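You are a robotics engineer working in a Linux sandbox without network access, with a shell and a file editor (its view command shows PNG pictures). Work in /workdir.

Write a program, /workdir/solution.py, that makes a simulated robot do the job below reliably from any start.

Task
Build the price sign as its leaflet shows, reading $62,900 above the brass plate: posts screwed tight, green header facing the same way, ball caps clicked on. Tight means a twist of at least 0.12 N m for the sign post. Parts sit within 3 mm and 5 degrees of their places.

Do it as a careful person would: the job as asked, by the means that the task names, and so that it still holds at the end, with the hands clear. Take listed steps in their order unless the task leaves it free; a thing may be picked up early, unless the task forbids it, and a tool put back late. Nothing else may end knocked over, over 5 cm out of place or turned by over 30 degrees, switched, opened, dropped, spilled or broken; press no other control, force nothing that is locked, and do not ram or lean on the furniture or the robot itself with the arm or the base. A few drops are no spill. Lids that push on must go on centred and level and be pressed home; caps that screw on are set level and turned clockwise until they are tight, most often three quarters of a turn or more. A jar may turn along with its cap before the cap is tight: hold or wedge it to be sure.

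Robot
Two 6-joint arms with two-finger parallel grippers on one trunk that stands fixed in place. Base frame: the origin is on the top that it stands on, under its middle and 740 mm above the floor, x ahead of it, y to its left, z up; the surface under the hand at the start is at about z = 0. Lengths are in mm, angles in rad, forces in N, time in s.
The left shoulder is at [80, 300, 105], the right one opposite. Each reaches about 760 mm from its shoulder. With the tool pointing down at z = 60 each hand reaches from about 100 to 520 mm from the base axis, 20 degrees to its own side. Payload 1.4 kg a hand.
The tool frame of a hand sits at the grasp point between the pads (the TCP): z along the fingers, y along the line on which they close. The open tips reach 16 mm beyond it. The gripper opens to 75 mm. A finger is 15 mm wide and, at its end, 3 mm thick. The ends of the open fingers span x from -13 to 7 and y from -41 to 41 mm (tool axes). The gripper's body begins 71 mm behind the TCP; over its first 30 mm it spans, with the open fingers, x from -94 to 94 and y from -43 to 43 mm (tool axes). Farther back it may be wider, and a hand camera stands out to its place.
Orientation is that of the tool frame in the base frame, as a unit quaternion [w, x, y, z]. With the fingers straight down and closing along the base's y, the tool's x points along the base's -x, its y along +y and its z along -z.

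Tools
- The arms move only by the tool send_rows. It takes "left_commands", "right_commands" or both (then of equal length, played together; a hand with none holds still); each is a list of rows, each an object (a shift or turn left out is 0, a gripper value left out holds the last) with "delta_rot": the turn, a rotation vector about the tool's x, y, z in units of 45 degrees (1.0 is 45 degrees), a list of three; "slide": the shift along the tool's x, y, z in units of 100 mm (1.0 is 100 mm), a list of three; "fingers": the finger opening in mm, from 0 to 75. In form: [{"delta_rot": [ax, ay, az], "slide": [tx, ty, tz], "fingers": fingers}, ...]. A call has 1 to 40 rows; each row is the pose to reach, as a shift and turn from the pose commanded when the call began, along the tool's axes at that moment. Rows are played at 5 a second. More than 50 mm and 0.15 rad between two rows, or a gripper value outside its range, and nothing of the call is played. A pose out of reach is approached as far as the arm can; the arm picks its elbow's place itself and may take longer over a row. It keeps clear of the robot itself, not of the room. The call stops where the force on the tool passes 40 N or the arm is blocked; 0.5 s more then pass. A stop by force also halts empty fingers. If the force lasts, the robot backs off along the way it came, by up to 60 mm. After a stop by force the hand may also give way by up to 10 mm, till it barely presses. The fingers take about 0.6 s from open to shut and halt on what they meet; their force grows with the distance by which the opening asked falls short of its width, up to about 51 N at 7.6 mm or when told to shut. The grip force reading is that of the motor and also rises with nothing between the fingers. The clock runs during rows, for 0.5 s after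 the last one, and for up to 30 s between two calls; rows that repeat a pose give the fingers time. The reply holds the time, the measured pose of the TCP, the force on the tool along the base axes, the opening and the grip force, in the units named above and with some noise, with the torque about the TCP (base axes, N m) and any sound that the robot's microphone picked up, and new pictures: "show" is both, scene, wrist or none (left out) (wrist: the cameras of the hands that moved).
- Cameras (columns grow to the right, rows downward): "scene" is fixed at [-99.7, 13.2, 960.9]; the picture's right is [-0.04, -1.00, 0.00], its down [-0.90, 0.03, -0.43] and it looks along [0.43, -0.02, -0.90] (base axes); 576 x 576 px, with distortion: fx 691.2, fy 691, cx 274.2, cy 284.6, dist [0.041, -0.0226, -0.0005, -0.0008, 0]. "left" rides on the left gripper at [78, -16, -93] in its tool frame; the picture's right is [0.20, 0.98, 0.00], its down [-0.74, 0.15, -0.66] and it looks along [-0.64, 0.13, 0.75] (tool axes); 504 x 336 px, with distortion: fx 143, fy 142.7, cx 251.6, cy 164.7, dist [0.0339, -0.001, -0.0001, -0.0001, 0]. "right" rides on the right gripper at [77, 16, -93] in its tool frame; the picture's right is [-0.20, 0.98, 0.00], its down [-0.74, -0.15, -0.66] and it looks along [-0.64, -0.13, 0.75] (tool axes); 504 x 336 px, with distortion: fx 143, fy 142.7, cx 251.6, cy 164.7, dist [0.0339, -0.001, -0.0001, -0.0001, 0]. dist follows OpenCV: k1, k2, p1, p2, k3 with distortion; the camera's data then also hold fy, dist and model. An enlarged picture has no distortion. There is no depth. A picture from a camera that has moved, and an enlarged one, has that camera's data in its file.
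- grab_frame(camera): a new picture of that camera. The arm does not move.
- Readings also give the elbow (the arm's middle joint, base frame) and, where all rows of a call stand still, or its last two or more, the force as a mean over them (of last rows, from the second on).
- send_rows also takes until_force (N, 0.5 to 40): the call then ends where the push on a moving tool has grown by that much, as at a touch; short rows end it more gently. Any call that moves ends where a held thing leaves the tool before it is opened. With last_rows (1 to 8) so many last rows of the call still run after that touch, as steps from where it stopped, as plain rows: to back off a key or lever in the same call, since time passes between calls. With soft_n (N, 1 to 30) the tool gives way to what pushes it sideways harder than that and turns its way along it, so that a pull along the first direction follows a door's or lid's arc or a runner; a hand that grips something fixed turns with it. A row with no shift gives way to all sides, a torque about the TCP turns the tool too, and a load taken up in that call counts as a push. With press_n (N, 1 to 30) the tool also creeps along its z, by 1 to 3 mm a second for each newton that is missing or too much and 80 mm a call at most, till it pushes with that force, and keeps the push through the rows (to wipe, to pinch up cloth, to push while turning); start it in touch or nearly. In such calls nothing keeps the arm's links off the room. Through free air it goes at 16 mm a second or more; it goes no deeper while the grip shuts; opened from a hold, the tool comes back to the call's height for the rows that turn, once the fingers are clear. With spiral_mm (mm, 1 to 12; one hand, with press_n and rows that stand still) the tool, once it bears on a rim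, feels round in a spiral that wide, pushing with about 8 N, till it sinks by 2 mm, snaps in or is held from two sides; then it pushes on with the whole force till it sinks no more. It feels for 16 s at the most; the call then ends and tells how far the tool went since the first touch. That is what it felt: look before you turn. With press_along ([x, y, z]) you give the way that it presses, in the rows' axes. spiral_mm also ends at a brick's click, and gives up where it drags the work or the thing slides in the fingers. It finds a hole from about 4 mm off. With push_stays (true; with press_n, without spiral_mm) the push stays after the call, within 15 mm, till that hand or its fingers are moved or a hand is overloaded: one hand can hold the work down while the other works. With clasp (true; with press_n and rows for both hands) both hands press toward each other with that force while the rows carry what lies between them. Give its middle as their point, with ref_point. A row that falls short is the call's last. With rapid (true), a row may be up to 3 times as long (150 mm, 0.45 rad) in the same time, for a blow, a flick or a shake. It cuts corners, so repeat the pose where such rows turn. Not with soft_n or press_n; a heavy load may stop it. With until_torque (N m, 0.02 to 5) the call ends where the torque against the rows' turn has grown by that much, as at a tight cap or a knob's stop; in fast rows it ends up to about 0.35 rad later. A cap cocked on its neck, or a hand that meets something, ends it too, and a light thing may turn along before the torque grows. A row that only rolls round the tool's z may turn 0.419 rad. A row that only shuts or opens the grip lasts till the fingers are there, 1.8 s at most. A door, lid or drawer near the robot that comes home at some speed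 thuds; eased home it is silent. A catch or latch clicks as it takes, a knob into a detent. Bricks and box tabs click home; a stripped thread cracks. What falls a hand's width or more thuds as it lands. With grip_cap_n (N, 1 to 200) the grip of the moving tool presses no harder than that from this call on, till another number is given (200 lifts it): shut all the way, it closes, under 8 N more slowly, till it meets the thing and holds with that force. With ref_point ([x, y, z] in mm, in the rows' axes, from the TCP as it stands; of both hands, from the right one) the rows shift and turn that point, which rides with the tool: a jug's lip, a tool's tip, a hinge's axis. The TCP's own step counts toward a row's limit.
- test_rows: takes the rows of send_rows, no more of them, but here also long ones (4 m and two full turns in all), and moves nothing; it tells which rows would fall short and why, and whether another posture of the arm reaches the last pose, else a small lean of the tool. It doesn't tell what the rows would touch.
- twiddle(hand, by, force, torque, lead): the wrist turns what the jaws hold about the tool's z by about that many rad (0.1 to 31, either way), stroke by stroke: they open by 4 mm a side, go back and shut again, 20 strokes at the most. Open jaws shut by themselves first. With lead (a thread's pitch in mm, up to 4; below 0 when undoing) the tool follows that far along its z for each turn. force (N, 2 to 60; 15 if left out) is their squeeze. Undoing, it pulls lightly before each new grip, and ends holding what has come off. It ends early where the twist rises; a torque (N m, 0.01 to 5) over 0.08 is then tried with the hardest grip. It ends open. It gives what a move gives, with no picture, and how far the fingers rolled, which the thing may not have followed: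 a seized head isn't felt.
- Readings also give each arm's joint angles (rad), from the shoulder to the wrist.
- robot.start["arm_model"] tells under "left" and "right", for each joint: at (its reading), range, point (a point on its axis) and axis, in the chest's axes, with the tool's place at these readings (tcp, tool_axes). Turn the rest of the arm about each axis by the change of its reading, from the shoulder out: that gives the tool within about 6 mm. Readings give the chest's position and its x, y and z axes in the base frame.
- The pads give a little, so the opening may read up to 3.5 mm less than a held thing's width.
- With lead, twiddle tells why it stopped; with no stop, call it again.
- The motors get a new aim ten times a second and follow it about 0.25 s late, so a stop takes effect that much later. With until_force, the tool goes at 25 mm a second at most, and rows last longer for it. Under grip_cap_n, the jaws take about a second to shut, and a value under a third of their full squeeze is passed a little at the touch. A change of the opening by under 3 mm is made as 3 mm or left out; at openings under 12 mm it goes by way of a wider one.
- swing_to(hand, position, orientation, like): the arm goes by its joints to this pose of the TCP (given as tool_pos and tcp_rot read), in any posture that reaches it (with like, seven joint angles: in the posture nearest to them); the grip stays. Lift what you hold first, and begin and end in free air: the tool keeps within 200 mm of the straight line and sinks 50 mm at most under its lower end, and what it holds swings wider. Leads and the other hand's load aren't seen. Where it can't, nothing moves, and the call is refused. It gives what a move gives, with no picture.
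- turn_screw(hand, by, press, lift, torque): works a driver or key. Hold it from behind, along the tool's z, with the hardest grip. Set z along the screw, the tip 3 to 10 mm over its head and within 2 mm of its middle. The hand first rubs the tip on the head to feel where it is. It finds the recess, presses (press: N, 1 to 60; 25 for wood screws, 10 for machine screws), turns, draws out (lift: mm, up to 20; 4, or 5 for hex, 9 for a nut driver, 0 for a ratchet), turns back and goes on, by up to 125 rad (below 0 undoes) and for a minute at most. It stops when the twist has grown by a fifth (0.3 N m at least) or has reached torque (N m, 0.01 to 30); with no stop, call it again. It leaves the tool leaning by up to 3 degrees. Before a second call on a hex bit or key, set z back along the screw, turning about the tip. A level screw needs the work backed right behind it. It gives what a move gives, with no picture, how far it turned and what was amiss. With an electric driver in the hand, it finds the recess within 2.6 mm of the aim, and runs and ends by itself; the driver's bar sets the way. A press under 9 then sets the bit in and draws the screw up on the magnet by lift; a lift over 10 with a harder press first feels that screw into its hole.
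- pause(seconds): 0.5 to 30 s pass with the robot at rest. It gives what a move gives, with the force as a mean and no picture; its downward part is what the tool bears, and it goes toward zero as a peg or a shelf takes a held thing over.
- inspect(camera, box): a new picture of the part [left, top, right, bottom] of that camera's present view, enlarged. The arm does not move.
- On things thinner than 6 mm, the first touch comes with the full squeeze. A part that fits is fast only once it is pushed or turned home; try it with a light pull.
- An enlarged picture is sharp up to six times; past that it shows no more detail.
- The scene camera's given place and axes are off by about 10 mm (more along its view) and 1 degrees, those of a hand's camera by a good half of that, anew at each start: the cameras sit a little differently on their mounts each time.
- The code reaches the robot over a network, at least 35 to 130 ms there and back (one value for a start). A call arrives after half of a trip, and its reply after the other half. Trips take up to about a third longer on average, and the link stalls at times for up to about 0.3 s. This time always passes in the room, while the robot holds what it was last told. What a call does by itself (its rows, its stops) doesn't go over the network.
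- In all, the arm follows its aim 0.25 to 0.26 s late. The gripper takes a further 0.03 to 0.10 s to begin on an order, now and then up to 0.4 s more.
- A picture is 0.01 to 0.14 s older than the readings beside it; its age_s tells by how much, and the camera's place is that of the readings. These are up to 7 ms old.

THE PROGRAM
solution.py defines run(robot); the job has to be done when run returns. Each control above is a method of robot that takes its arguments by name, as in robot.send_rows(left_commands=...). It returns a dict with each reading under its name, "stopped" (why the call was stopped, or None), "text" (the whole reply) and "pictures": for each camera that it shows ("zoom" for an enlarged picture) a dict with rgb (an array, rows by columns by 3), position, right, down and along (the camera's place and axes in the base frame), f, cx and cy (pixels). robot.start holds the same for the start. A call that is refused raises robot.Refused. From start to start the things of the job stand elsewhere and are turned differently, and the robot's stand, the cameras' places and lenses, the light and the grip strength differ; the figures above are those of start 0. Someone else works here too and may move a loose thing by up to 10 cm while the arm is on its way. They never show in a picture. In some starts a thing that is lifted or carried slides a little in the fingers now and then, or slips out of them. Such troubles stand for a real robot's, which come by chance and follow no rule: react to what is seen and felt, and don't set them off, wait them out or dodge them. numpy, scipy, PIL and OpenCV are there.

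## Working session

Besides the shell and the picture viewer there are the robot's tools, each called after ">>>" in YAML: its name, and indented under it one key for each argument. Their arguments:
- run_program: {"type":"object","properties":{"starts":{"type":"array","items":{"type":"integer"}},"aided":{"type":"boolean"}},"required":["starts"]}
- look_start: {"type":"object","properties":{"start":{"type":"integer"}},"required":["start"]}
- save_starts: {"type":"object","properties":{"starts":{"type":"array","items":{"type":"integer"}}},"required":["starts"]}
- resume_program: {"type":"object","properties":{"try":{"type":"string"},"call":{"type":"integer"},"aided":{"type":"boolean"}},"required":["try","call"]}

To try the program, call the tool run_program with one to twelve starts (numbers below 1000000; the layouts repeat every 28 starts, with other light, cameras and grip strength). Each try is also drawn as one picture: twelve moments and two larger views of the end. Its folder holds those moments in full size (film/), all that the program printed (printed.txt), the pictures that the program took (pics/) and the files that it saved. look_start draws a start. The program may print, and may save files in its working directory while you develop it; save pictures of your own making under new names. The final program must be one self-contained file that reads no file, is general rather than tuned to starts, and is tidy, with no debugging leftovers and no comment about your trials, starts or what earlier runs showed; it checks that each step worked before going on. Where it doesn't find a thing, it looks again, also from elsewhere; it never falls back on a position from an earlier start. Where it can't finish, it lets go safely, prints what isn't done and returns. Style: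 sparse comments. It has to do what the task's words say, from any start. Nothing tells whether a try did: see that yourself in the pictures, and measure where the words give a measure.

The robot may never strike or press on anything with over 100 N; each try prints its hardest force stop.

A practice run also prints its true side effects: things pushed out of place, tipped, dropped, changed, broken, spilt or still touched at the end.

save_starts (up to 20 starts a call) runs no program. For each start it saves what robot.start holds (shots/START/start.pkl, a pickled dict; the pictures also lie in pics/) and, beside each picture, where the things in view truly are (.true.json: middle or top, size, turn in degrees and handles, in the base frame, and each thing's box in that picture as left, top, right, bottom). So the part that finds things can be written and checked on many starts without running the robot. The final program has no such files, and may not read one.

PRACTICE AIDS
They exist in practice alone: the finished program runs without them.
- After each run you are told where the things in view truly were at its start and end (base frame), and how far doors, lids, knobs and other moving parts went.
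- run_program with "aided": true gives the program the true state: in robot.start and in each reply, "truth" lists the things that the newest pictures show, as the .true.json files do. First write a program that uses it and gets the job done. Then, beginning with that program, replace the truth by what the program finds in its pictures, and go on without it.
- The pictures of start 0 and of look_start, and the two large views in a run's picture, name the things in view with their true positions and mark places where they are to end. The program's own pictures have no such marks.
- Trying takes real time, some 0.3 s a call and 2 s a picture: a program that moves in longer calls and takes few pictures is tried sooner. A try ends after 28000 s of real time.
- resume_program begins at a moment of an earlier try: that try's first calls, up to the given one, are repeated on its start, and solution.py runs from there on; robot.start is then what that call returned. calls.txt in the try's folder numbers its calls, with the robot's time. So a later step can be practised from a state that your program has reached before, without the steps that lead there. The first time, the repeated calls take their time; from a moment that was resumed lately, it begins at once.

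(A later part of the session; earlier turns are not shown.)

```bash
cd /workdir && ls && wc -l src/*.py && cat src/g_bench.py
```

```text
build.py
dev
lg.sh
mont.py
old
pics
runs
sh.sh
shots
solution.py
src
src_v18
src_v21
src_v23
src_v24
src_v25
src_v26
src_v28
start0
v
   200 src/a_geom.py
   294 src/b_vision.py
    69 src/c_chain.py
   158 src/d_parts.py
   201 src/e_belief.py
   232 src/f_arm.py
   328 src/g_bench.py
   309 src/h_plan.py
   648 src/i_job.py
  2439 total


# ---------------------------------------------------------------- finding the things

Guess = namedtuple("Guess", "kind holder pose merit pic")
AROUND = np.r_[np.eye(3), -np.eye(3)]


class Trouble(Exception):
    """A step did not work out."""


class Bench:
    """The cameras, the arms and the things on the table."""

    def __init__(self, robot):
        self.robot, self.belief, self.dice = robot, Belief(), np.random.default_rng(0)
        self.arms = [Arm(robot, self.belief, side) for side in ("left", "right")]
        self.scene = Camera(self.belief, "scene", robot.start["pictures"]["scene"])
        self.plinth, self.rack, self.leaflet, self.header = (
            Thing(self.belief, kind) for kind in (PLINTH, RACK, LEAFLET, HEADER))
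        self.posts, self.caps, self.tiles = ([Thing(self.belief, kind) for _ in range(count)]
                                             for kind, count in ((POST, 2), (CAP, 2), (TILE, 8)))
        for k, tile in enumerate(self.tiles):
            tile.attach(self.rack, rack_slot(k), IN_SLOT)
        self.sides, self.viewpoints = (-320, 320), [Frame(self.belief) for _ in range(4)]
        self.things = [self.leaflet, self.plinth, self.rack, self.header, *self.posts, *self.caps, *self.tiles]

    def other(self, arm):
        return self.arms[arm is self.arms[0]]

    def located(self):
        return [thing for thing in self.things if thing.located]

    def landmarks(self, wide):
        """The things that tell a hand's camera where it is; a wide view also uses the loose ones."""
        built = [part for part in (*self.posts, self.header) if part.parent is self.plinth]
        loose = [part for part in (self.header, *self.posts, *self.caps) if wide and part.parent is self.belief]
        return [self.plinth, self.rack, *built, *loose]

    def blockers(self):
        return self.located() + [part for arm in self.arms for part in (arm, *arm.fingers.values())]

    def shoot(self, camera, reply=None):
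        if not reply or camera.name not in reply["pictures"]:
            reply = self.robot.grab_frame(camera=camera.name)
        return Picture(reply["pictures"][camera.name], camera)

    def zoom(self, camera, pts, most=6., border=1.15):
        """An enlarged picture that takes in the points."""
        size = camera.lens.size
        px = np.clip(camera.lens.pixels(pts), 0, size)
        half = size * np.clip((border * np.ptp(px, axis=0) / size).max(), 1 / most, 0.99) / 2
        middle = np.clip((px.min(0) + px.max(0)) / 2, half, size - half)
        corners = np.r_[middle - half, middle + half].round().astype(int)
        return Picture(self.robot.inspect(camera=camera.name, box=corners.tolist())["pictures"]["zoom"], camera)

    def pin(self, pic):
        """Keep a picture's place when the hand that took it moves on."""
        frame = self.viewpoints.pop(0)
        frame.attach(self.belief, pic.pose, doubts(0.7, 0.7, 0.7, 0.2, 0.2, 0.2))
        self.viewpoints.append(frame)
        pic.frame = frame

    def observe(self, pictures, things, doubt=None):
        things = [thing for thing in dict.fromkeys(things) if thing.located]
        shares = self.belief.observe(pictures, things, self.blockers(), doubt)
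        snap(pictures, things, self)  #dbg
        return shares

    def freedom(self, thing):
        """How a thing may have shifted on the table or in the fingers."""
        if thing.parent is self.belief:
            return on_table(7, 2 + 100 / thing.shape.radius)
        return ROLLING if thing.kind is CAP else SLIDING

    def check(self, pictures, things, landmarks=()):
        """Like observe, but loose things whose outline fits badly are tried again from other poses nearby."""
        belief, before = self.belief, self.belief.state()
        shares = self.observe(pictures, [*things, *landmarks])
        doubtful = [t for t in things if shares.get(t, 1) < 0.65 and (t.parent is belief or t.parent in self.arms)]
        if not doubtful:
            return shares
        belief.restore(before)
        self.observe(pictures, [thing for thing in (*things, *landmarks) if thing not in doubtful])
        for thing in doubtful:
            shares[thing] = self.realign(pictures, thing)
        snap(pictures, things, self)  #dbg
        return shares

    def realign(self, pictures, thing):
        """Fit a thing from several poses; the farther a firmly held one would have slid, the better it has to fit."""
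        belief, held = self.belief, thing.parent in self.arms
        base, pts, trials = belief.state(), apply(thing.rel, thing.shape.pts), []
        for reach in (0, 0.01, 0.7, 0.7, 1, 1, 1.5, 1.5, 2, 2)[:10 if held else 4]:
            belief.restore(base)
            thing.loosen(self.freedom(thing) * (reach > 0))
            nudge = np.zeros(len(belief.x))
            nudge[thing.at] = reach * self.freedom(thing) * self.dice.normal(size=6)
            share = belief.observe(pictures, [thing], self.blockers(), nudge=nudge).get(thing, 0)
            slide = norm(apply(thing.rel, thing.shape.pts) - pts, axis=1).max() * (held and thing.kind is not CAP)
            trials.append((share - (reach > 0) * (0.15 * (share < 0.75) + 0.025 * slide), share, belief.state()))
            if trials[-1][0] > 0.7:
                break
        _, share, state = max(trials, key=lambda trial: trial[0])
        belief.restore(state if share > SEEN else base)
        log("  RETRIED", thing.name, round(share, 2), [round(float(trial[1]), 2) for trial in trials], norm(apply(thing.rel, thing.shape.pts) - pts, axis=1).max().round(1))  #dbg
        return share

    def settle(self, shape, T, but):
        """How a thing that would rest at T on the bare table rests on what stands there."""
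        centre = apply(T, shape.centre)
        pts, tilt = apply(T, shape.on_edges(2, 3)) - centre, np.zeros(3)
        near = [(solid, thing.pose) for thing in self.located() for solid, _ in thing.shape.solids
                if thing not in (self.leaflet, but)
                and solid.distance(apply(inv(thing.pose), centre[None]))[0] < shape.radius]

        def ground(spots):
            return np.max([np.zeros(spots.shape[:-1])] + [solid.heights(place, spots) for solid, place in near], 0)

        if centre[2] > 15 or not ground(pts + centre).any():
            return shift(z=ground(centre)) @ T
        for step in (15, 5, 1.5):
            tilts = tilt + step * DEG * np.array(list(itertools.product(range(-3, 4), range(-3, 4), [0])))
            turned = pts @ Rotation.from_rotvec(-tilts).as_matrix()
            levels = (ground(turned + centre) - turned[..., 2]).max(1)
            tilt = tilts[levels.argmin()]
        return pose(rot(tilt), (*centre[:2], levels.min())) @ shift(*-centre) @ T

    def hidden(self, eye, pts, but):
        return np.any([b.hides(b.pose, eye, pts) for b in self.blockers() if b not in but], 0)

    def unexplained(self, pic, but):
        """A mask of the pixels that show free table within the job's area, things not yet located, or those in but."""
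        grid = np.mgrid[4:pic.size[1]:8, 4:pic.size[0]:8][::-1].transpose(1, 2, 0)
        level, depth = (30, 45) if self.leaflet in but else (0, -12)
        spots = pic.on_plane(grid.reshape(-1, 2), level)
        free = (spots[:, 0] > -30) & (norm(spots, axis=1) < 1100)
        if self.leaflet.located:
            x, y, _ = apply(inv(self.leaflet.pose), spots).T
            free &= (y < np.where(np.abs(x) < 260, depth, 45)) & (np.abs(spots[:, 1]) < 520)
        for part in self.arms:
            free &= ~part.hides(part.pose, pic.pose[:3, 3], spots)
        free = cv2.resize(free.reshape(grid.shape[:2]).astype(np.uint8), None, fx=8, fy=8, interpolation=cv2.INTER_NEAREST)
        free = window(free, (0, 0), pic.size) > 0
        for thing in self.located():
            if thing not in but:
                free &= cv2.dilate(pic.mask(thing.shape, thing.pose), np.ones((5, 5))) == 0
        return free

    def votes(self, pic, kind, but=None, material=None):
        """For each pixel, from -1 to 1, how much it speaks for a thing of that kind."""
        if kind is TILE:
            stroke = int(2.5 * pic.f[0] / pic.pose[2, 3]) * 2 + 1
            blank = cv2.morphologyEx(pic.rgb, cv2.MORPH_CLOSE, np.ones((stroke, stroke)))
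            light = np.maximum(pic.likeness("paper", blank), ramp(blank.mean(-1) / (pic.rgb.mean(-1) + 4), 1.4, 1.8))
            for holder in (self.plinth, self.rack):
                if holder.located:
                    light = np.maximum(light, cv2.erode(pic.mask(holder.shape, holder.pose), np.ones((stroke, stroke))))
            votes = (1.15 * light + 0.85) * pic.likeness("white", blank) - 1
            return (votes * self.unexplained(pic, (but, self.rack, self.plinth, *self.posts, *self.caps))).astype(np.float32)
        against = 0.5 if kind.round else 0.25 if kind is HEADER else 0.15
        votes = (pic.likeness(material or kind.shape.material) - against) / (1 - against)
        return (votes * self.unexplained(pic, (but, self.leaflet))).astype(np.float32)

    def forget_moved(self, pic):
        """Drop the places of loose things that a hand missed, and of others that the scene camera does not confirm."""
        for thing in self.things[1:]:
            if thing.parent is self.belief and not thing.seen:
                thing.lose()
            if not thing.located or thing.parent in self.arms or (thing.seen and thing.parent is not self.belief):
                continue
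            if thing.shape.radius > 100 and thing.parent is self.belief:
                slid = best_overlap(pic, self.votes(pic, thing.kind, thing), thing.shape, thing.pose, 120)[2]
                log("slid", thing.name, (slid - thing.pose)[:3, 3].round(1))  #dbg
                if norm((slid - thing.pose)[:3, 3]) > 12:
                    thing.lose()
                    continue
            if self.check([self.zoom(self.scene, thing.points())], [thing]).get(thing, thing.seen) < SEEN:
                thing.lose()
            thing.seen = True

    def search(self, pic):
        """Locate those missing things that the picture shows."""
        for thing in (self.leaflet, self.plinth, self.rack, self.header):
            if not thing.located:
                self.search_large(pic, thing)
        for group in (self.posts + self.caps, self.tiles):
            tried = []
            for _ in range(10):
                missing = [thing for thing in group if thing.parent is None]
                if not missing:
                    break
                spots = [px for px in patches(pic, self.votes(pic, missing[0].kind, None, "bright brass"), 90)
                         if all(norm(px - old) > 3 for old in tried) and self.plausible(pic.on_plane(px, 20), missing)]
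                if not spots:
                    break
                tried.append(min(spots, key=lambda px: self.remoteness(pic.on_plane(px, 20), missing)))
                self.search_small(pic, tried[-1], missing)
        self.widen()

    def widen(self):
        """Let the job's area take in all things that were found."""
        across = np.vstack([thing.points() for thing in self.located() if not thing.site and thing.parent not in self.arms])[:, 1]
        self.sides = min(self.sides[0], across.min() - 65), max(self.sides[1], across.max() + 65)

    @staticmethod
    def remoteness(spot, missing):
        return min(0 if thing.former_place is None else norm((thing.former_place - spot)[:2]) for thing in missing)

    def plausible(self, spot, missing):
        """Whether one of the missing things can have got to a spot; round ones roll far."""
        return abs(spot[1]) < 520 and 0 < spot[0] < 620 and (missing[0].kind.round or self.remoteness(spot, missing) < 280)

    def search_large(self, pic, thing):
        votes = self.votes(pic, thing.kind)
        trials = [best_pose(pic, votes, thing.shape, rest, px)
                  for px in patches(pic, votes, 1000)[:3] for rest in thing.kind.rests[:2]]
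        for gain, fill, T in sorted(trials, key=lambda trial: -trial[0])[:2]:
            log("large", thing.name, round(gain), round(fill, 2), T[:3, 3].round(), round(yaw_of(T) / DEG))  #dbg
            if fill < 0.2:
                continue
            if T[:3, 0] @ thing.rel[:3, 0] < 0:
                T = T @ turn(Z, np.pi)
            thing.attach(self.belief, T, on_table(40, 4) + LEANING * (T[2, 2] < 0.9))
            if thing is self.leaflet:
                thing.loosen(LEANING / 5)
                self.observe([pic], [thing], on_table(12, 2))
                return
            close = self.zoom(pic.camera, thing.points())
            if self.observe([close], [thing], doubts(4, 2, 2, 1, 0.7, 1)).get(thing, 0) > SEEN:
                self.read(close, thing)
                return
            thing.parent = None

    def search_small(self, pic, px, missing):
        spot = pic.on_plane(px, 30)
        close = self.zoom(pic.camera, spot + 55 * AROUND, most=6 if pic.camera is self.scene else 3)
        guesses = self.guesses(close, spot, [TILE] if missing[0].kind is TILE else [POST, CAP])
        self.adopt(missing, guesses, [close], self.blockers())

    def guesses(self, pic, spot, kinds, but=None):
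        """Poses near a spot that would explain a close picture, each with its merit and what it rests on."""
        votes, settle = self.votes(pic, kinds[0], but), HEADER not in kinds and functools.partial(self.settle, but=but)
        trials = [(*best_pose(pic, votes, kind.shape, rest, pic.pixels(spot), settle), kind, self.belief)
                  for kind in kinds for rest in kind.rests[:2 + (kind is TILE)]]
        for holder, slot in self.free_slots(self.rack, self.plinth, but=but) if TILE in kinds else ():
            trials.append((*best_overlap(pic, votes, TILE.shape, holder.pose @ slot, 2)[:2], slot, TILE, holder))
        best = max(1, *(trial[0] for trial in trials))
        return [Guess(kind, holder, T, gain / best, pic) for gain, fill, T, kind, holder in trials
                if (gain > 0.25 * best if kind is TILE else fill > 0.25 and gain > best * (0.999 if len(kinds) > 1 else 0.6))]

    def adopt(self, missing, guesses, pictures, blockers):
        """Give one of the missing things the guessed pose whose outline fits best; of several pictures, two must agree."""
        belief, before, fits = self.belief, self.belief.state(), []
        for guess, leaning in itertools.product(guesses, (0, 1)):
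            thing, loose = next((thing for thing in missing if thing.kind is guess.kind), None), guess.holder is belief
            if not thing or leaning and not (loose and thing.former_place is not None):
                continue
            trial, tilted = copy.copy(thing), 0.03 < np.abs(guess.pose[2, :3]).max() < 0.98
            doubt = on_table(40, 8) + LEANING * max(leaning, 0.2 * tilted) if loose else IN_SLOT
            trial.attach(guess.holder, guess.pose, doubt, apply(guess.pose, thing.shape.centre))
            others, window = [blocker for blocker in blockers if blocker is not thing], doubts(1, 1, 1, 3, 3, 3)
            shares = [belief.observe([pic], [trial], others, window if pic is guess.pic else None).get(trial, 0)
                      for pic in sorted(pictures, key=lambda pic: pic is not guess.pic)]
            log("small", thing.name, leaning, round(guess.merit, 2), pictures.index(guess.pic), np.round(shares, 2), apply(trial.pose, thing.shape.centre).round(), trial.pose[2, :3].round(2), loose)  #dbg
            if max(shares) > SEEN and (not leaning or trial.points()[:, 2].min() > -4):
                score = np.mean(shares) + 0.2 * guess.merit - 0.4 * leaning / len(pictures) ** 2
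                fits.append((score, min(sorted(shares)[-2:]) > SEEN, thing, trial, belief.state()))
            belief.restore(before)
        _, agreed, thing, trial, state = max(fits, key=lambda fit: fit[0], default=[None] * 5)
        if agreed:
            thing.parent, thing.pivot, thing.rest, thing.sign = trial.parent, trial.pivot, trial.rest, None
            belief.restore(state)
            snap(pictures, [thing], self)  #dbg
            for pic in pictures:
                if not thing.sign:
                    self.read(pic, thing)
        return agreed

    def free_slots(self, *holders, but=None):
        slots = {self.rack: map(rack_slot, range(8)), self.plinth: map(plinth_slot, range(6))}
        return [(holder, slot) for holder in holders if holder.located for slot in slots[holder]
                if all(abs((tile.rel - slot)[0, 3]) > 20 for tile in self.tiles if tile.parent is holder and tile is not but)]

    def read(self, pic, thing):
        if thing.kind is TILE:
            self.read_tile(pic, thing)
        elif thing.kind is HEADER:
            self.read_header(pic, thing)

    @staticmethod
    def read_header(pic, header):
        """Tell the header's front, which bears light lettering, from its plain back."""
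        for side in (np.eye(4), turn(Z, np.pi)):
            face = pic.face(header.pose @ side, (-73, 73), -4, (19, 38))
            if face is not None:
                dark, light = np.percentile(face.mean(-1), [20, 85])
                log("header text", light / dark)  #dbg
                if not 1.35 < light / dark < 2:
                    header.redefine(side if light > 1.5 * dark else side @ turn(Z, np.pi))
                    header.sign = HEADING
                return

    def shows_plate(self, pic):
        face = pic.face(self.plinth.pose, (-45, 45), -36, (-4, 32), least=0.03)
        log("plate", face is not None and np.median(pic.likeness("plate", face), 1).max())  #dbg
        return face is not None and np.median(pic.likeness("plate", face), 1).max() > 0.3

    @staticmethod
    def read_tile(pic, tile):
        """Find a tile's sign, and with it its front and its top; one that lies on its face has its foot tapered."""
        middle, readings = shift(*tile.shape.centre), []
        flips = [np.eye(4), *(middle @ turn(axis, np.pi) @ inv(middle) for axis in (X, Y, Z))]
        for flip in flips:
            face = pic.face(tile.pose @ flip, (-21, 21), -4, (14, 66))
            if face is not None:
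                readings.append((*read_glyph(face), flip))
        sign, fit, flip = max(readings, key=lambda reading: reading[1], default=(None, 0, None))
        if fit > 0.75:
            tile.sign = sign
            tile.redefine(flip)
        elif readings and abs(tile.pose[2, 1]) > 0.7:
            flips = [flip for flip in flips if (tile.pose @ flip)[2, 1] > 0]
            taper = end_taper(pic.face(tile.pose @ flips[0] @ turn(Z, np.pi), (-25, 25, 0.25), -4, (-3, 69, 0.25)))
            log("  taper", taper)  #dbg
            if 0.8 < abs(taper) < 4:
                tile.redefine(flips[int(taper < 0)])
```

```bash
cd /workdir && cat src/i_job.py
```

```text
# ---------------------------------------------------------------- looking and handling

TAPS = 20


class Landing:
    """The way of a held thing down to its site."""

    def __init__(self, arm, site, spin):
        self.arm, self.thing, self.site, self.spin = arm, arm.held, site, spin

    def seat(self):
        return self.site.anchor.pose @ self.site.rel @ self.spin

    def tool(self, x=0., y=0., z=0., yaw=0.):
        """The tool's pose that holds the thing so far off its seat."""
        return shift(x, y, z) @ self.seat() @ turn(Z, yaw) @ inv(self.thing.rel)

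    def offset(self):
        return np.r_[(self.thing.pose - self.seat())[:3, 3], yaw_of(inv(self.seat()) @ self.thing.pose)]

    def descend(self, force, x=0., y=0., yaw=0., depth=4):
        """Go down till the thing bears with that force; returns how high above its seat it stays."""
        self.arm.move(self.tool(x, y, -depth, yaw), step=2.5, until_force=force)
        return self.height()

    def tap(self, x, y, yaw):
        """Lift the thing a little and set it down softly elsewhere."""
        level = self.offset()[2]
        rows = [self.arm.row_to(self.tool(x, y, level + z, yaw)) for z in (6, 6, 6, 6, 3, 0.5, -2)]
        self.arm.send(between(np.eye(4), rows[0], 40) + rows[1:], bearing=True)

    def sinks_to(self, slack):
        """Press lightly; tells whether the thing is then down to slack above its seat."""
        self.arm.press(self.thing.pose[:3, 3], 6)
        return self.height() <= slack or self.arm.snapped

    def height(self):
        if self.arm.lost_hold():
            raise Trouble(f"the {self.thing.name} slipped from the fingers")
        log("  left", (self.offset() * [1, 1, 1, 57.3]).round(2), (self.arm.pose[:3, :3].T @ np.r_[self.offset()[:2], 0]).round(1))  #dbg
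        return self.offset()[2]

    def strayed(self):
        return norm(self.offset()[:2]) > (5 if self.thing.kind.round else 12)

    def feel(self, slack, dice):
        """Tap on the likeliest places of the opening in turn, till the thing is down to slack above its seat."""
        lever = self.thing.shape.pts[:, 0].max()
        guesses = dice.normal(size=(800, 3)) * [1.5, 1.5, 0 if self.thing.kind.round else 0.8]
        odds, near = np.ones(len(guesses)), np.exp(-cdist(guesses, guesses, "sqeuclidean") / 1.5)
        for _ in range(TAPS):
            odds *= 1 - 0.85 * np.exp(-((guesses - self.offset()[[0, 1, 3]] * [1, 1, lever]) ** 2).sum(1) / 1.3)
            self.tap(*guesses[(near @ odds).argmax()] / [1, 1, lever])
            if self.sinks_to(slack):
                return not self.strayed()
        return False


class Hands:
    """Looking, picking up and setting down."""

    def __init__(self, robot):
        self.bench = Bench(robot)
        self.planner = Planner(self.bench)

    def travel(self, arm, goal, fingers=None, margin=22, **options):
        if np.isnan(goal).any():
            raise Trouble(f"the place is out of the {arm.name} arm's reach")
        path = self.planner.route(arm, goal, max(arm.gap, fingers or 0), margin)
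        reply = arm.follow(path, fingers=fingers, **options)
        if reply["stopped"]:
            raise Trouble(f"the {arm.name} arm was stopped: {reply['stopped']}")
        return reply

    def go(self, arm, T, step=12, **options):
        reply = arm.move(T, step, **options)
        log("  err", (arm.pose - T)[:3, 3].round(2), (rotvec(inv(T) @ arm.pose) / DEG).round(2))  #dbg
        if reply["stopped"]:
            raise Trouble(f"the {arm.name} hand was stopped: {reply['stopped']}")
        if fell_short(reply) and norm((arm.pose - T)[:3, 3]) > 3:
            arm.barred.append(arm.inverse(T))
            raise Trouble(f"the {arm.name} arm fell short")

    def park(self, arm):
        if np.abs(arm.q - arm.rest).max() > 0.15:
            self.travel(arm, arm.rest)

    def wake(self):
        """Find each hand camera's place from its view of the fingers, and clear the scene camera's view."""
        for arm in self.bench.arms:
            self.look_at_fingers(arm)
            arm.follow([arm.q, self.planner.raised(arm, arm.q, 45), self.planner.raised(arm, arm.q, 130), arm.rest])

    def look_at_fingers(self, arm):
        fingers = list(arm.fingers.values())
        self.bench.observe([self.bench.zoom(arm.camera, np.vstack([f.points() for f in fingers]), border=1.4)], fingers)

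    def look(self, arm, things, pts=None, reply=None):
        """Update things with the hand's camera, in a zoom on pts or in the whole view; tells which are amiss."""
        bench = self.bench
        pic = bench.shoot(arm.camera, reply) if pts is None else bench.zoom(arm.camera, pts, most=3)
        shares = bench.check([pic], things, bench.landmarks(pts is None))
        return pic, [thing for thing in things if shares.get(thing, 1) < SEEN]

    def view(self, arm, things, pts, facing, but=()):
        """Go to where the hand's camera sees points from the side that they face, and take a close picture."""
        self.park(self.bench.other(arm))
        q = self.planner.vantage(arm, pts, facing, but=[*things, *but])
        if q is None:
            return None
        self.look(arm, [], reply=self.travel(arm, q, 55, margin=40, show="wrist"))
        return self.look(arm, things, pts)[0]

    def calibrate(self, arm):
        """Learn how an arm truly stands beside its readings, from overhead views of the plinth and the rack."""
        bench, wanted = self.bench, 3
        self.park(bench.other(arm))
        arm.doubt(0.5)
        for thing, near in zip([bench.plinth, bench.rack] * 3, (280, 230, 170, 300, 220, 250)):
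            q = self.planner.vantage(arm, thing.points(), near=near, margin=60, but=bench.things)
            if q is None:
                continue
            pic = bench.shoot(arm.camera, self.travel(arm, q, margin=50, show="wrist"))
            before = bench.belief.state()
            if bench.observe([pic], bench.landmarks(True)).get(thing, 0) < 0.6:
                bench.belief.restore(before)
            elif not (wanted := wanted - 1):
                return

    def arms_for(self, pts):
        return sorted(self.bench.arms, key=lambda arm: norm(arm.chain.points[0] - pts.mean(0)))

    def examine(self, thing):
        """Fit a thing anew that has turned up after it was lost, till close views from two sides agree."""
        bench, spot = self.bench, apply(thing.pose, thing.shape.centre)
        pts = apply(thing.pose, thing.shape.pts + 18 * np.sign(thing.shape.pts - thing.shape.centre))
        for arm in bench.arms:
            self.park(arm)
        pictures = [bench.zoom(bench.scene, pts)]
        guesses = bench.guesses(pictures[0], spot, [thing.kind], thing)
        for side in (X, Y, -Y, -X):
            views = (self.view(arm, [], pts, unit(Z + 0.7 * side), bench.things) for arm in self.arms_for(pts) if not arm.held)
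            if pic := next(filter(None, views), None):
                guesses += bench.guesses(pic, spot, [thing.kind], thing)
                bench.pin(pic)
                pictures.append(pic)
                if bench.adopt([thing], guesses, pictures, bench.located()):
                    return
        if len(pictures) > 1:
            thing.parent = thing.sign = None

    def seek(self, pic):
        lost = [thing for thing in self.bench.things if thing.kind.grasps and thing.former_place is not None and not thing.parent]
        self.bench.search(pic)
        for thing in lost:
            if thing.located:
                self.examine(thing)

    def survey(self):
        """Bring the places of all things up to date: from the scene camera, and from the hands where that fails."""
        bench = self.bench
        for arm in bench.arms:
            self.park(arm)
        pic = bench.shoot(bench.scene)
        bench.forget_moved(pic)
        self.seek(pic)
        lost = [thing.former_place[:2] for thing in bench.things if not thing.located and thing.former_place is not None]
        for x, y in 2 * lost + [(x, y) for y in (330, 110, -110, -330) for x in (160, 400)]:
            if all(thing.located for thing in bench.things[1:]):
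                return
            pts = np.array([x, y, 20.]) + 70 * np.array([X, Y, -X, -Y])
            arm = self.arms_for(pts)[0]
            self.park(bench.other(arm))
            q = self.planner.vantage(arm, pts, near=200, margin=90, but=bench.things)
            if q is not None:
                self.seek(self.look(arm, [], reply=self.travel(arm, q, margin=90, show="wrist"))[0])

    def read(self, things):
        """Read the faces of things that stand or lie together, from either side."""
        bench = self.bench
        for side, rank in itertools.product((1, -1), (0, 1)):
            things = [thing for thing in things if thing.located and thing.sign is None]
            if not things:
                return
            pts = np.vstack([apply(thing.pose, [(x, 0, z) for x in (-21, 21) for z in (14, 66)]) for thing in things])
            arm, facing = self.arms_for(pts)[rank], -side * things[0].pose[:3, 1]
            if facing[2] > -0.5 and not arm.held and (pic := self.view(arm, things, pts, facing, bench.tiles)):
                for thing in things:
                    bench.read(pic, thing)
                self.look_at_fingers(arm)

    def find_plate(self):
        """Make the plinth's front the side that bears the brass plate."""
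        bench, plinth = self.bench, self.bench.plinth

        def plate():
            return apply(plinth.pose, [(x, -36, z) for x in (-50, 50) for z in (10, 24)])

        if bench.shows_plate(bench.zoom(bench.scene, plate())):
            return
        plain = []
        for side in ("far", "near"):
            plinth.redefine(turn(Z, np.pi))
            views = (self.view(arm, [plinth], plate(), -plinth.pose[:3, 1]) for arm in self.arms_for(plate()))
            if pic := next(filter(None, views), None):
                if bench.shows_plate(pic):
                    return
                plain.append(side)
        if len(plain) != 1:
            raise Trouble("the brass plate was not found")
        if plain == ["near"]:
            plinth.redefine(turn(Z, np.pi))

    def surround(self, thing, arm, k, hold):
        """Bring the open fingers round a thing."""
        thing.grasp, grasp = k, thing.kind.grasps[k]
        log("PICK", thing.name, thing.sign, arm.name, k, thing.pose[:3, 3].round(1))  #dbg

        def goal():
            return thing.pose @ hold.spin @ grasp.pose

        def above():
            return self.planner.above(arm, goal(), thing.points())

        reply = self.travel(arm, arm.inverse(above()), grasp.gap, show="wrist")
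        if thing.parent is self.bench.belief:
            thing.loosen(on_table(1, 30 / thing.shape.radius))
        amiss = self.look(arm, [thing], reply=reply)[1]
        self.go(arm, above())
        if self.look(arm, [thing], thing.points())[1] and amiss:
            thing.seen = False
            raise Trouble(f"the {thing.name} is not where it was")
        self.go(arm, goal(), 8, until_force=15)
        self.look(arm, [thing], thing.points())
        self.go(arm, goal())

    def close_on(self, thing, arm):
        grasp = thing.kind.grasps[thing.grasp]
        arm.grip(0, grip_cap_n=200)
        if not grasp.width - 4.5 < arm.gap < grasp.width + 2:
            arm.grip(grasp.gap)
            raise Trouble(f"the fingers did not close on the {thing.name}")

    def leave(self, thing, arm):
        """Open the fingers, lift the hand and look back at a thing."""
        arm.grip(thing.kind.grasps[thing.grasp].gap)
        arm.move(self.planner.above(arm, arm.pose, thing.points()), 12)
        thing.seen = not self.look(arm, [thing], thing.points())[1]

    def pick(self, thing, arm, k, hold):
        grasp = thing.kind.grasps[k]
        try:
            self.surround(thing, arm, k, hold)
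            self.close_on(thing, arm)
        except Trouble:
            arm.missed.append(hold.stages[0])
            thing.seen = False
            raise
        for hand in self.bench.arms:
            hand.snapped = False
        rel = squeezed(inv(arm.pose) @ thing.pose @ hold.spin, grasp) @ inv(hold.spin)
        thing.attach(arm, rel, ROLLING / 3 if thing.kind is CAP else GRIPPED, grasp.back * Z)
        arm.held, thing.site, start = thing, None, arm.pose
        self.go(arm, shift(*hold.out[0]) @ start, 8)
        if hold.out[1][:2].any():
            self.go(arm, shift(*hold.out[1]) @ start)
        if thing.kind is CAP:
            self.look(arm, [thing], thing.points())

    def put(self, arm, site, hold, fit):
        bench, thing, landing = self.bench, arm.held, Landing(arm, site, hold.spin)
        log("PUT", thing.name, arm.name, landing.seat()[:3, 3].round(1))  #dbg
        watched = [thing] + [site.anchor] * (site.anchor is not bench.belief)

        def look():
            return self.look(arm, watched, np.r_[thing.points(), apply(landing.seat(), thing.shape.pts)])[1]

        reply = self.travel(arm, arm.inverse(landing.tool(*hold.out[1])), show="wrist")
        amiss = self.look(arm, watched, reply=reply)[1]
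        self.go(arm, landing.tool(*hold.out[1]))
        if hold.out[1][:2].any():
            self.go(arm, landing.tool(*hold.out[0]))
        if site.anchor in look() and site.anchor in amiss:
            raise Trouble(f"the {site.anchor.name} is not where it was")
        for _ in range(2):
            for height in (8, 3.5):
                self.go(arm, landing.tool(z=site.entry + height), hold=1)
                look()
            seated = fit(landing)
            if site.anchor is not bench.belief:
                site.anchor.loosen(on_table(1, 0.3))
            if seated:
                look()
                if arm.snapped or not site.entry or landing.height() < site.entry - 2 and not landing.strayed():
                    break
            self.go(arm, shift(z=site.entry + 10 - landing.height()) @ arm.pose, 6)
            thing.loosen(bench.freedom(thing) / 2)
            look()
        else:
            raise Trouble(f"the {thing.name} would not go into its place")
        log("  rel", untwist(inv(landing.seat()) @ thing.pose).round(2))  #dbg
        if site.entry:
            seat = shift(z=max(0, landing.height() - 1)) @ site.rel @ hold.spin
            thing.attach(site.anchor, seat, IN_SLOT + doubts(0, 0, 1, 0, 0, 0))
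        else:
            thing.attach(bench.belief, shift(*landing.offset()[:2]) @ site.settled @ hold.spin, on_table(1.5, 2))
        arm.held, thing.site = None, site
        self.leave(thing, arm)

    def lower(self, landing, slack=6.5):
        """Lower the held thing, feeling for the opening if it stops short; tells whether it went down."""
        if not landing.site.entry:
            return landing.sinks_to(np.inf)
        if landing.descend(6) > slack and not landing.feel(slack, self.planner.dice):
            return False
        return landing.descend(8, *landing.offset()[[0, 1, 3]]) < slack + 3

    @staticmethod
    def attainable(arm, *holds):
        """Ask the robot about the poses that holds go through, and bar those that it cannot take."""
        blocked = [q for hold in holds for q in hold.stages if not arm.reaches(q)]
        arm.barred += blocked
        log("BARRED" if blocked else "", blocked)  #dbg
        return not blocked

    def identify(self, thing, sign):
        """Read a thing anew that was lost; one that hides its face has to wait till it stands elsewhere."""
        if thing.sign != sign:
            self.read([thing])
        if thing.sign not in (sign, None):
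            raise Trouble(f"the {thing.name} is not the one sought")

    def bring(self, thing, site, fit):
        """Take a thing to a site, setting it down and taking it anew on the way where the arm needs that."""
        bench, transfer = self.bench, Transfer(self.planner, thing)
        trusted, sign = thing.parent not in bench.arms, thing.sign or thing.former_sign
        for _ in range(30):
            if held := thing.parent in bench.arms:
                starts = {(thing.parent, thing.grasp): 0}
                known = thing.sign == sign
                plan = transfer.onward(site, starts, known and trusted) or transfer.onward(site, starts, known)
            else:
                self.identify(thing, sign)
                holds = self.planner.pickups(thing)
                plan, trusted = transfer.onward(site, prices(holds), thing.sign == sign), True
            if plan is None:
                break
            (arm, k), stop, hold = plan
            self.park(bench.other(arm))
            if not self.attainable(arm, hold, *([] if held else [holds[arm, k]])):
                continue
            if not held:
                self.pick(thing, arm, k, holds[arm, k])
                continue
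            self.put(arm, stop, hold, fit if stop is site else self.lower)
            if stop is site:
                return
            if not thing.seen:
                raise Trouble(f"the {thing.name} did not stay where it was set down")
        raise Trouble(f"no way was found to bring the {thing.name} to its place")

    def return_to(self, thing):
        """Bring the fingers round a part that is in its place, as upright as may be; returns the arm."""
        place = thing, thing.pose, 0, thing.site.grasps, True
        holds = self.planner.holds(*place) or self.planner.holds(*place, SLACK)
        for arm, k in sorted(holds, key=lambda key: holds[key].cost + 20 * thing.kind.grasps[key[1]].pose[2, 2]):
            self.park(self.bench.other(arm))
            if self.attainable(arm, holds[arm, k]):
                self.surround(thing, arm, k, holds[arm, k])
                return arm
        raise Trouble(f"the {thing.name} is out of reach")

    def back_off(self):
        """Note what has left the fingers and lift the hands clear."""
        reply = self.bench.robot.pause(seconds=1)
        for arm in self.bench.arms:
            arm.take(reply)
            if arm.lost_hold():
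                log("DROPPED", arm.held.name)  #dbg
                arm.held.lose()
                arm.held = None
            if arm.pose[2, 3] < 150:
                arm.follow([arm.q, self.planner.raised(arm, arm.q, 35)])

    def let_go(self, arm):
        """Set down what a hand holds: upright on a free place or, failing that, as it hangs in the fingers."""
        thing = arm.held
        self.park(self.bench.other(arm))
        with contextlib.suppress(Trouble):
            plan = Transfer(self.planner, thing).aside((arm, thing.grasp))
            if plan and self.attainable(arm, plan[2]):
                return self.put(arm, *plan[1:], self.lower)
        self.back_off()
        if arm.held:
            with contextlib.suppress(Trouble):
                self.travel(arm, self.planner.clearing(arm))
            for _ in range(5):
                height = thing.points()[:, 2].min()
                if height < 0 or arm.move(shift(z=-min(height + 4, 80)) @ arm.pose, 4, until_force=6)["stopped"]:
                    break
            thing.attach(self.bench.belief, thing.pose, on_table(3, 5))
            arm.held = None
            self.leave(thing, arm)
            thing.lose()


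def squeezed(rel, grasp):
    """A part's pose in the tool once the pads have centred it and laid it along themselves."""
    wanted = inv(grasp.pose)
    off = untwist(rel @ inv(wanted))
    return twist(off * [1, 0, 1, 0, 1, 0]) @ wanted


# ---------------------------------------------------------------- the job

TWIST = 0.2

Step = namedtuple("Step", "name parts sign site fit fasten", defaults=[None])


class Job(Hands):
    def __init__(self, robot):
        super().__init__(robot)
        self.steps, self.done, self.front_known = list(self.leaflet()), {}, False

    def leaflet(self):
        """The steps in the leaflet's order."""
        bench, plinth = self.bench, self.bench.plinth
        ends, shoulder = (("left", -STUD_X), ("right", STUD_X)), POST_FOOT + POST_SHOULDER
        for k, sign in enumerate(PRICE):
            yield Step(f"tile {k + 1}", bench.tiles, sign, Site(plinth, plinth_slot(k), PLINTH_TOP - SLOT_FLOOR, FROM_THE_HEAD), self.lower)
        for name, x in ends:
            yield Step(f"{name} post", bench.posts, None, Site(plinth, shift(x, 0, POST_FOOT), 11.5, [0]), self.start_thread, self.tighten)
        yield Step("header", [bench.header], HEADING, Site(plinth, shift(z=shoulder), 24), self.lower)
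        for name, x in ends:
            yield Step(f"{name} cap", bench.caps, None, Site(plinth, shift(x, 0, shoulder + BAR), 12), self.push_on, self.click)

    def roll_range(self, arm, gap, sense):
        """How far the hand can roll one way without meeting anything."""
        angles = sense * np.arange(0.12, 4.2, 0.12)
        q = arm.inverse(np.array([arm.pose @ turn(Z, angle) for angle in angles]))
        free = (arm.margin(q) > 0.05) & (self.planner.room(arm, q, gap, self.bench.posts, slack=SLACK) > 0)
        return arm.rollable(angles[:np.argmin(np.r_[free, False])])

    def spin_on(self, arm):
        """A quick stroke with a light grip, which slips before the thread can suffer."""
        arm.grip(0, grip_cap_n=12)
        before = arm.read_q[5]  #dbg
        arm.roll(self.roll_range(arm, 20, 1), 0.3, until_torque=0.1)
        log("  SPIN", round(arm.read_q[5] - before, 2))  #dbg

    def meets_torque(self, arm):
        """A short, slow stroke with the grip as it is; tells whether the twist rose."""
        before = arm.read_q[5]  #dbg
        stopped = arm.roll(min(0.5, self.roll_range(arm, 20, 1)), 0.04, until_torque=TWIST)["stopped"]
        log("  STROKE", round(arm.read_q[5] - before, 2), bool(stopped), round(yaw_of(self.bench.plinth.pose) / DEG, 1))  #dbg
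        return "torque" in (stopped or "")

    def start_thread(self, landing):
        seated = self.lower(landing, slack=8.5)
        if seated:
            self.spin_on(landing.arm)
        return seated

    def tighten(self, post):
        """Turn a post stroke by stroke until two slow strokes with the hardest grip meet the torque."""
        site, plinth = post.site, self.bench.plinth
        post.attach(plinth, site.rel @ shift(z=3), SCREWED * [1, 1, 3, 1, 1, 1])
        arm = self.return_to(post)
        for _ in range(24):
            arm.roll(self.roll_range(arm, 32, -1), 0.38, fingers=32)
            plinth.loosen(on_table(1, 0.3))
            post.loosen(doubts(0, 0, 1.5, 0, 0, 0))
            self.look(arm, [post], np.r_[post.points(), apply(post.pose, 45 * np.array([X, Y, -X, -Y]))])
            axis = plinth.pose @ site.rel @ shift(z=70) @ DOWN
            self.go(arm, axis @ turn(Z, yaw_of(inv(axis) @ arm.pose)), hold=1)
            self.close_on(post, arm)
            log("  POSTZ", (post.rel - site.rel)[2, 3].round(2))  #dbg
            if self.meets_torque(arm) and self.meets_torque(arm):
                break
            self.spin_on(arm)
            arm.grip(32)
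        else:
            raise Trouble("the post did not get tight")
        plinth.loosen(on_table(1, 0.5))
        self.leave(post, arm)

    @staticmethod
    def press_home(arm, cap):
        for force in (11, 16, 21, 26):
            if not arm.snapped:
                arm.press(cap.pose[:3, 3], force)

    def push_on(self, landing):
        landing.descend(6, depth=-9)
        seated = landing.sinks_to(8) or landing.feel(8, self.planner.dice)
        if seated:
            self.press_home(landing.arm, landing.thing)
        return seated or landing.arm.snapped

    def click(self, cap):
        """Press a cap home with a fresh, straight grip, unless it was heard to snap on."""
        for attempt in range(3):
            if any(arm.snapped for arm in self.bench.arms):
                return
            if attempt == 2:
                raise Trouble("the cap did not click")
            arm = self.return_to(cap)
            self.close_on(cap, arm)
            self.press_home(arm, cap)
            cap.loosen(doubts(0, 0, 3, 0, 0, 0))
            self.bench.plinth.loosen(on_table(1, 0.3))
            self.leave(cap, arm)

    def make_room(self, cap):
        """Move a cap aside early if the growing sign would shut it in."""
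        planner = self.planner

        def costs():
            return prices(planner.pickups(cap))

        now = costs()
        planner.foreseen = [(step.parts[0].shape, step.site.anchor.pose @ step.site.rel) for step in self.steps[:-2]]
        shut_in = now and min(costs().values(), default=np.inf) > min(now.values()) + 4
        site = min((step.site for step in self.steps[-2:]), key=lambda site: norm((site.anchor.pose @ site.rel - cap.pose)[:3, 3]))
        plan = shut_in and Transfer(planner, cap).onward(site, now, direct=False)
        planner.foreseen = []
        if plan:
            self.bring(cap, plan[1], self.lower)

    def choose(self, step):
        free = [part for part in step.parts
                if part.located and (part.sign or part.former_sign) == step.sign and part not in self.done.values()]
        if not free:
            raise Trouble("the part was not found")
        place = (step.site.anchor.pose @ step.site.rel)[:3, 3]
        return min(free, key=lambda part: (part.parent not in self.bench.arms, norm(part.pose[:3, 3] - place)))

    def perform(self, step):
        part = self.choose(step)
        if part.site is not step.site:
            self.bring(part, step.site, step.fit)
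        if step.fasten:
            step.fasten(part)
        log("  FINAL", untwist(inv(step.site.rel) @ part.rel).round(2))  #dbg
        self.confirm(part)
        self.done[step.name] = part

    def confirm(self, part):
        """Check that a part sits in its place; one that was missed there is first looked for from elsewhere."""
        pts = apply(part.pose, part.shape.centre + part.shape.radius / 4 * np.array([X, -X, Z, -Z]))
        for arm in self.arms_for(pts):
            if not part.seen:
                log("  MISSED", part.name)  #dbg
                part.loosen(doubts(0.5, 0.5, 3, 1, 1, 1))
                pic = self.view(arm, [], pts, Z, self.bench.things)
                part.seen = pic and not self.look(arm, [part], part.points())[1]
        if not part.seen:
            part.lose()
            raise Trouble(f"the {part.name} is not in its place")
        if (part.rel - part.site.rel)[2, 3] > 5:
            part.site = None
            raise Trouble(f"the {part.name} is not fully home")

    def review(self):
        """With the hands clear, look over all that is built."""
        bench = self.bench
        for arm in bench.arms:
            self.park(arm)
        parts = list(self.done.values())
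        shares = bench.check([bench.zoom(bench.scene, np.vstack([part.points() for part in parts]))], [bench.plinth], parts)
        for name, part in list(self.done.items()):
            part.seen = shares.get(part, 1) > SEEN
            del self.done[name]
            self.confirm(part)
            self.done[name] = part

    def prepare(self):
        """Find the things, and learn what is still unknown about their faces."""
        bench = self.bench
        self.survey()
        if not (bench.plinth.located and bench.rack.located):
            raise Trouble("the plinth and the rack were not both found")
        for arm in bench.arms:
            self.calibrate(arm)
        if not self.front_known:
            self.find_plate()
            self.front_known = True
        for left in (True, False):
            self.read([tile for tile in bench.tiles if tile.parent is bench.rack and (tile.rel[0, 3] < 0) == left])
        for thing in (*bench.tiles, bench.header):
            if thing.parent is bench.belief and not thing.former_sign:
                self.read([thing])
        log("SIGNS", [tile.sign for tile in bench.tiles], bench.header.sign)  #dbg
        for cap in bench.caps:
            if cap.parent is bench.belief and not self.done:
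                self.make_room(cap)

    def undone(self):
        return [step for step in self.steps if step.name not in self.done]

    def build(self):
        """Work through the steps; after a setback, look at everything anew and go on."""
        setbacks = Counter()
        self.wake()
        while setbacks[len(self.done)] < 8:
            try:
                self.back_off()
                if setbacks[len(self.done)] > 1:
                    self.empty_hands()
                self.prepare()
                for step in self.undone():
                    log("STEP", step.name)  #dbg
                    self.perform(step)
                return self.review()
            except (Trouble, self.bench.robot.Refused) as trouble:
                log("TROUBLE", trouble)  #dbg
                print(f"Setback with {len(self.done)} steps done: {trouble}")
                setbacks[len(self.done)] += 1

    def empty_hands(self):
        for arm in self.bench.arms:
            if arm.held:
                self.let_go(arm)

    def finish(self):
        """Leave the hands empty and clear."""
        self.back_off()
        self.empty_hands()
        for arm in self.bench.arms:
            with contextlib.suppress(Trouble):
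                self.park(arm)


def run(robot):
    robot = Recorder(robot)  #dbg
    job = Job(robot)
    for stage in (job.build, job.finish):
        try:
            stage()
        except Exception as error:
            traceback.print_exc()  #dbg
            print(f"Broke off: {error!r}")
    undone = [step.name for step in job.undone()]
    print("Not done: " + ", ".join(undone) if undone else "The sign is built.")
```

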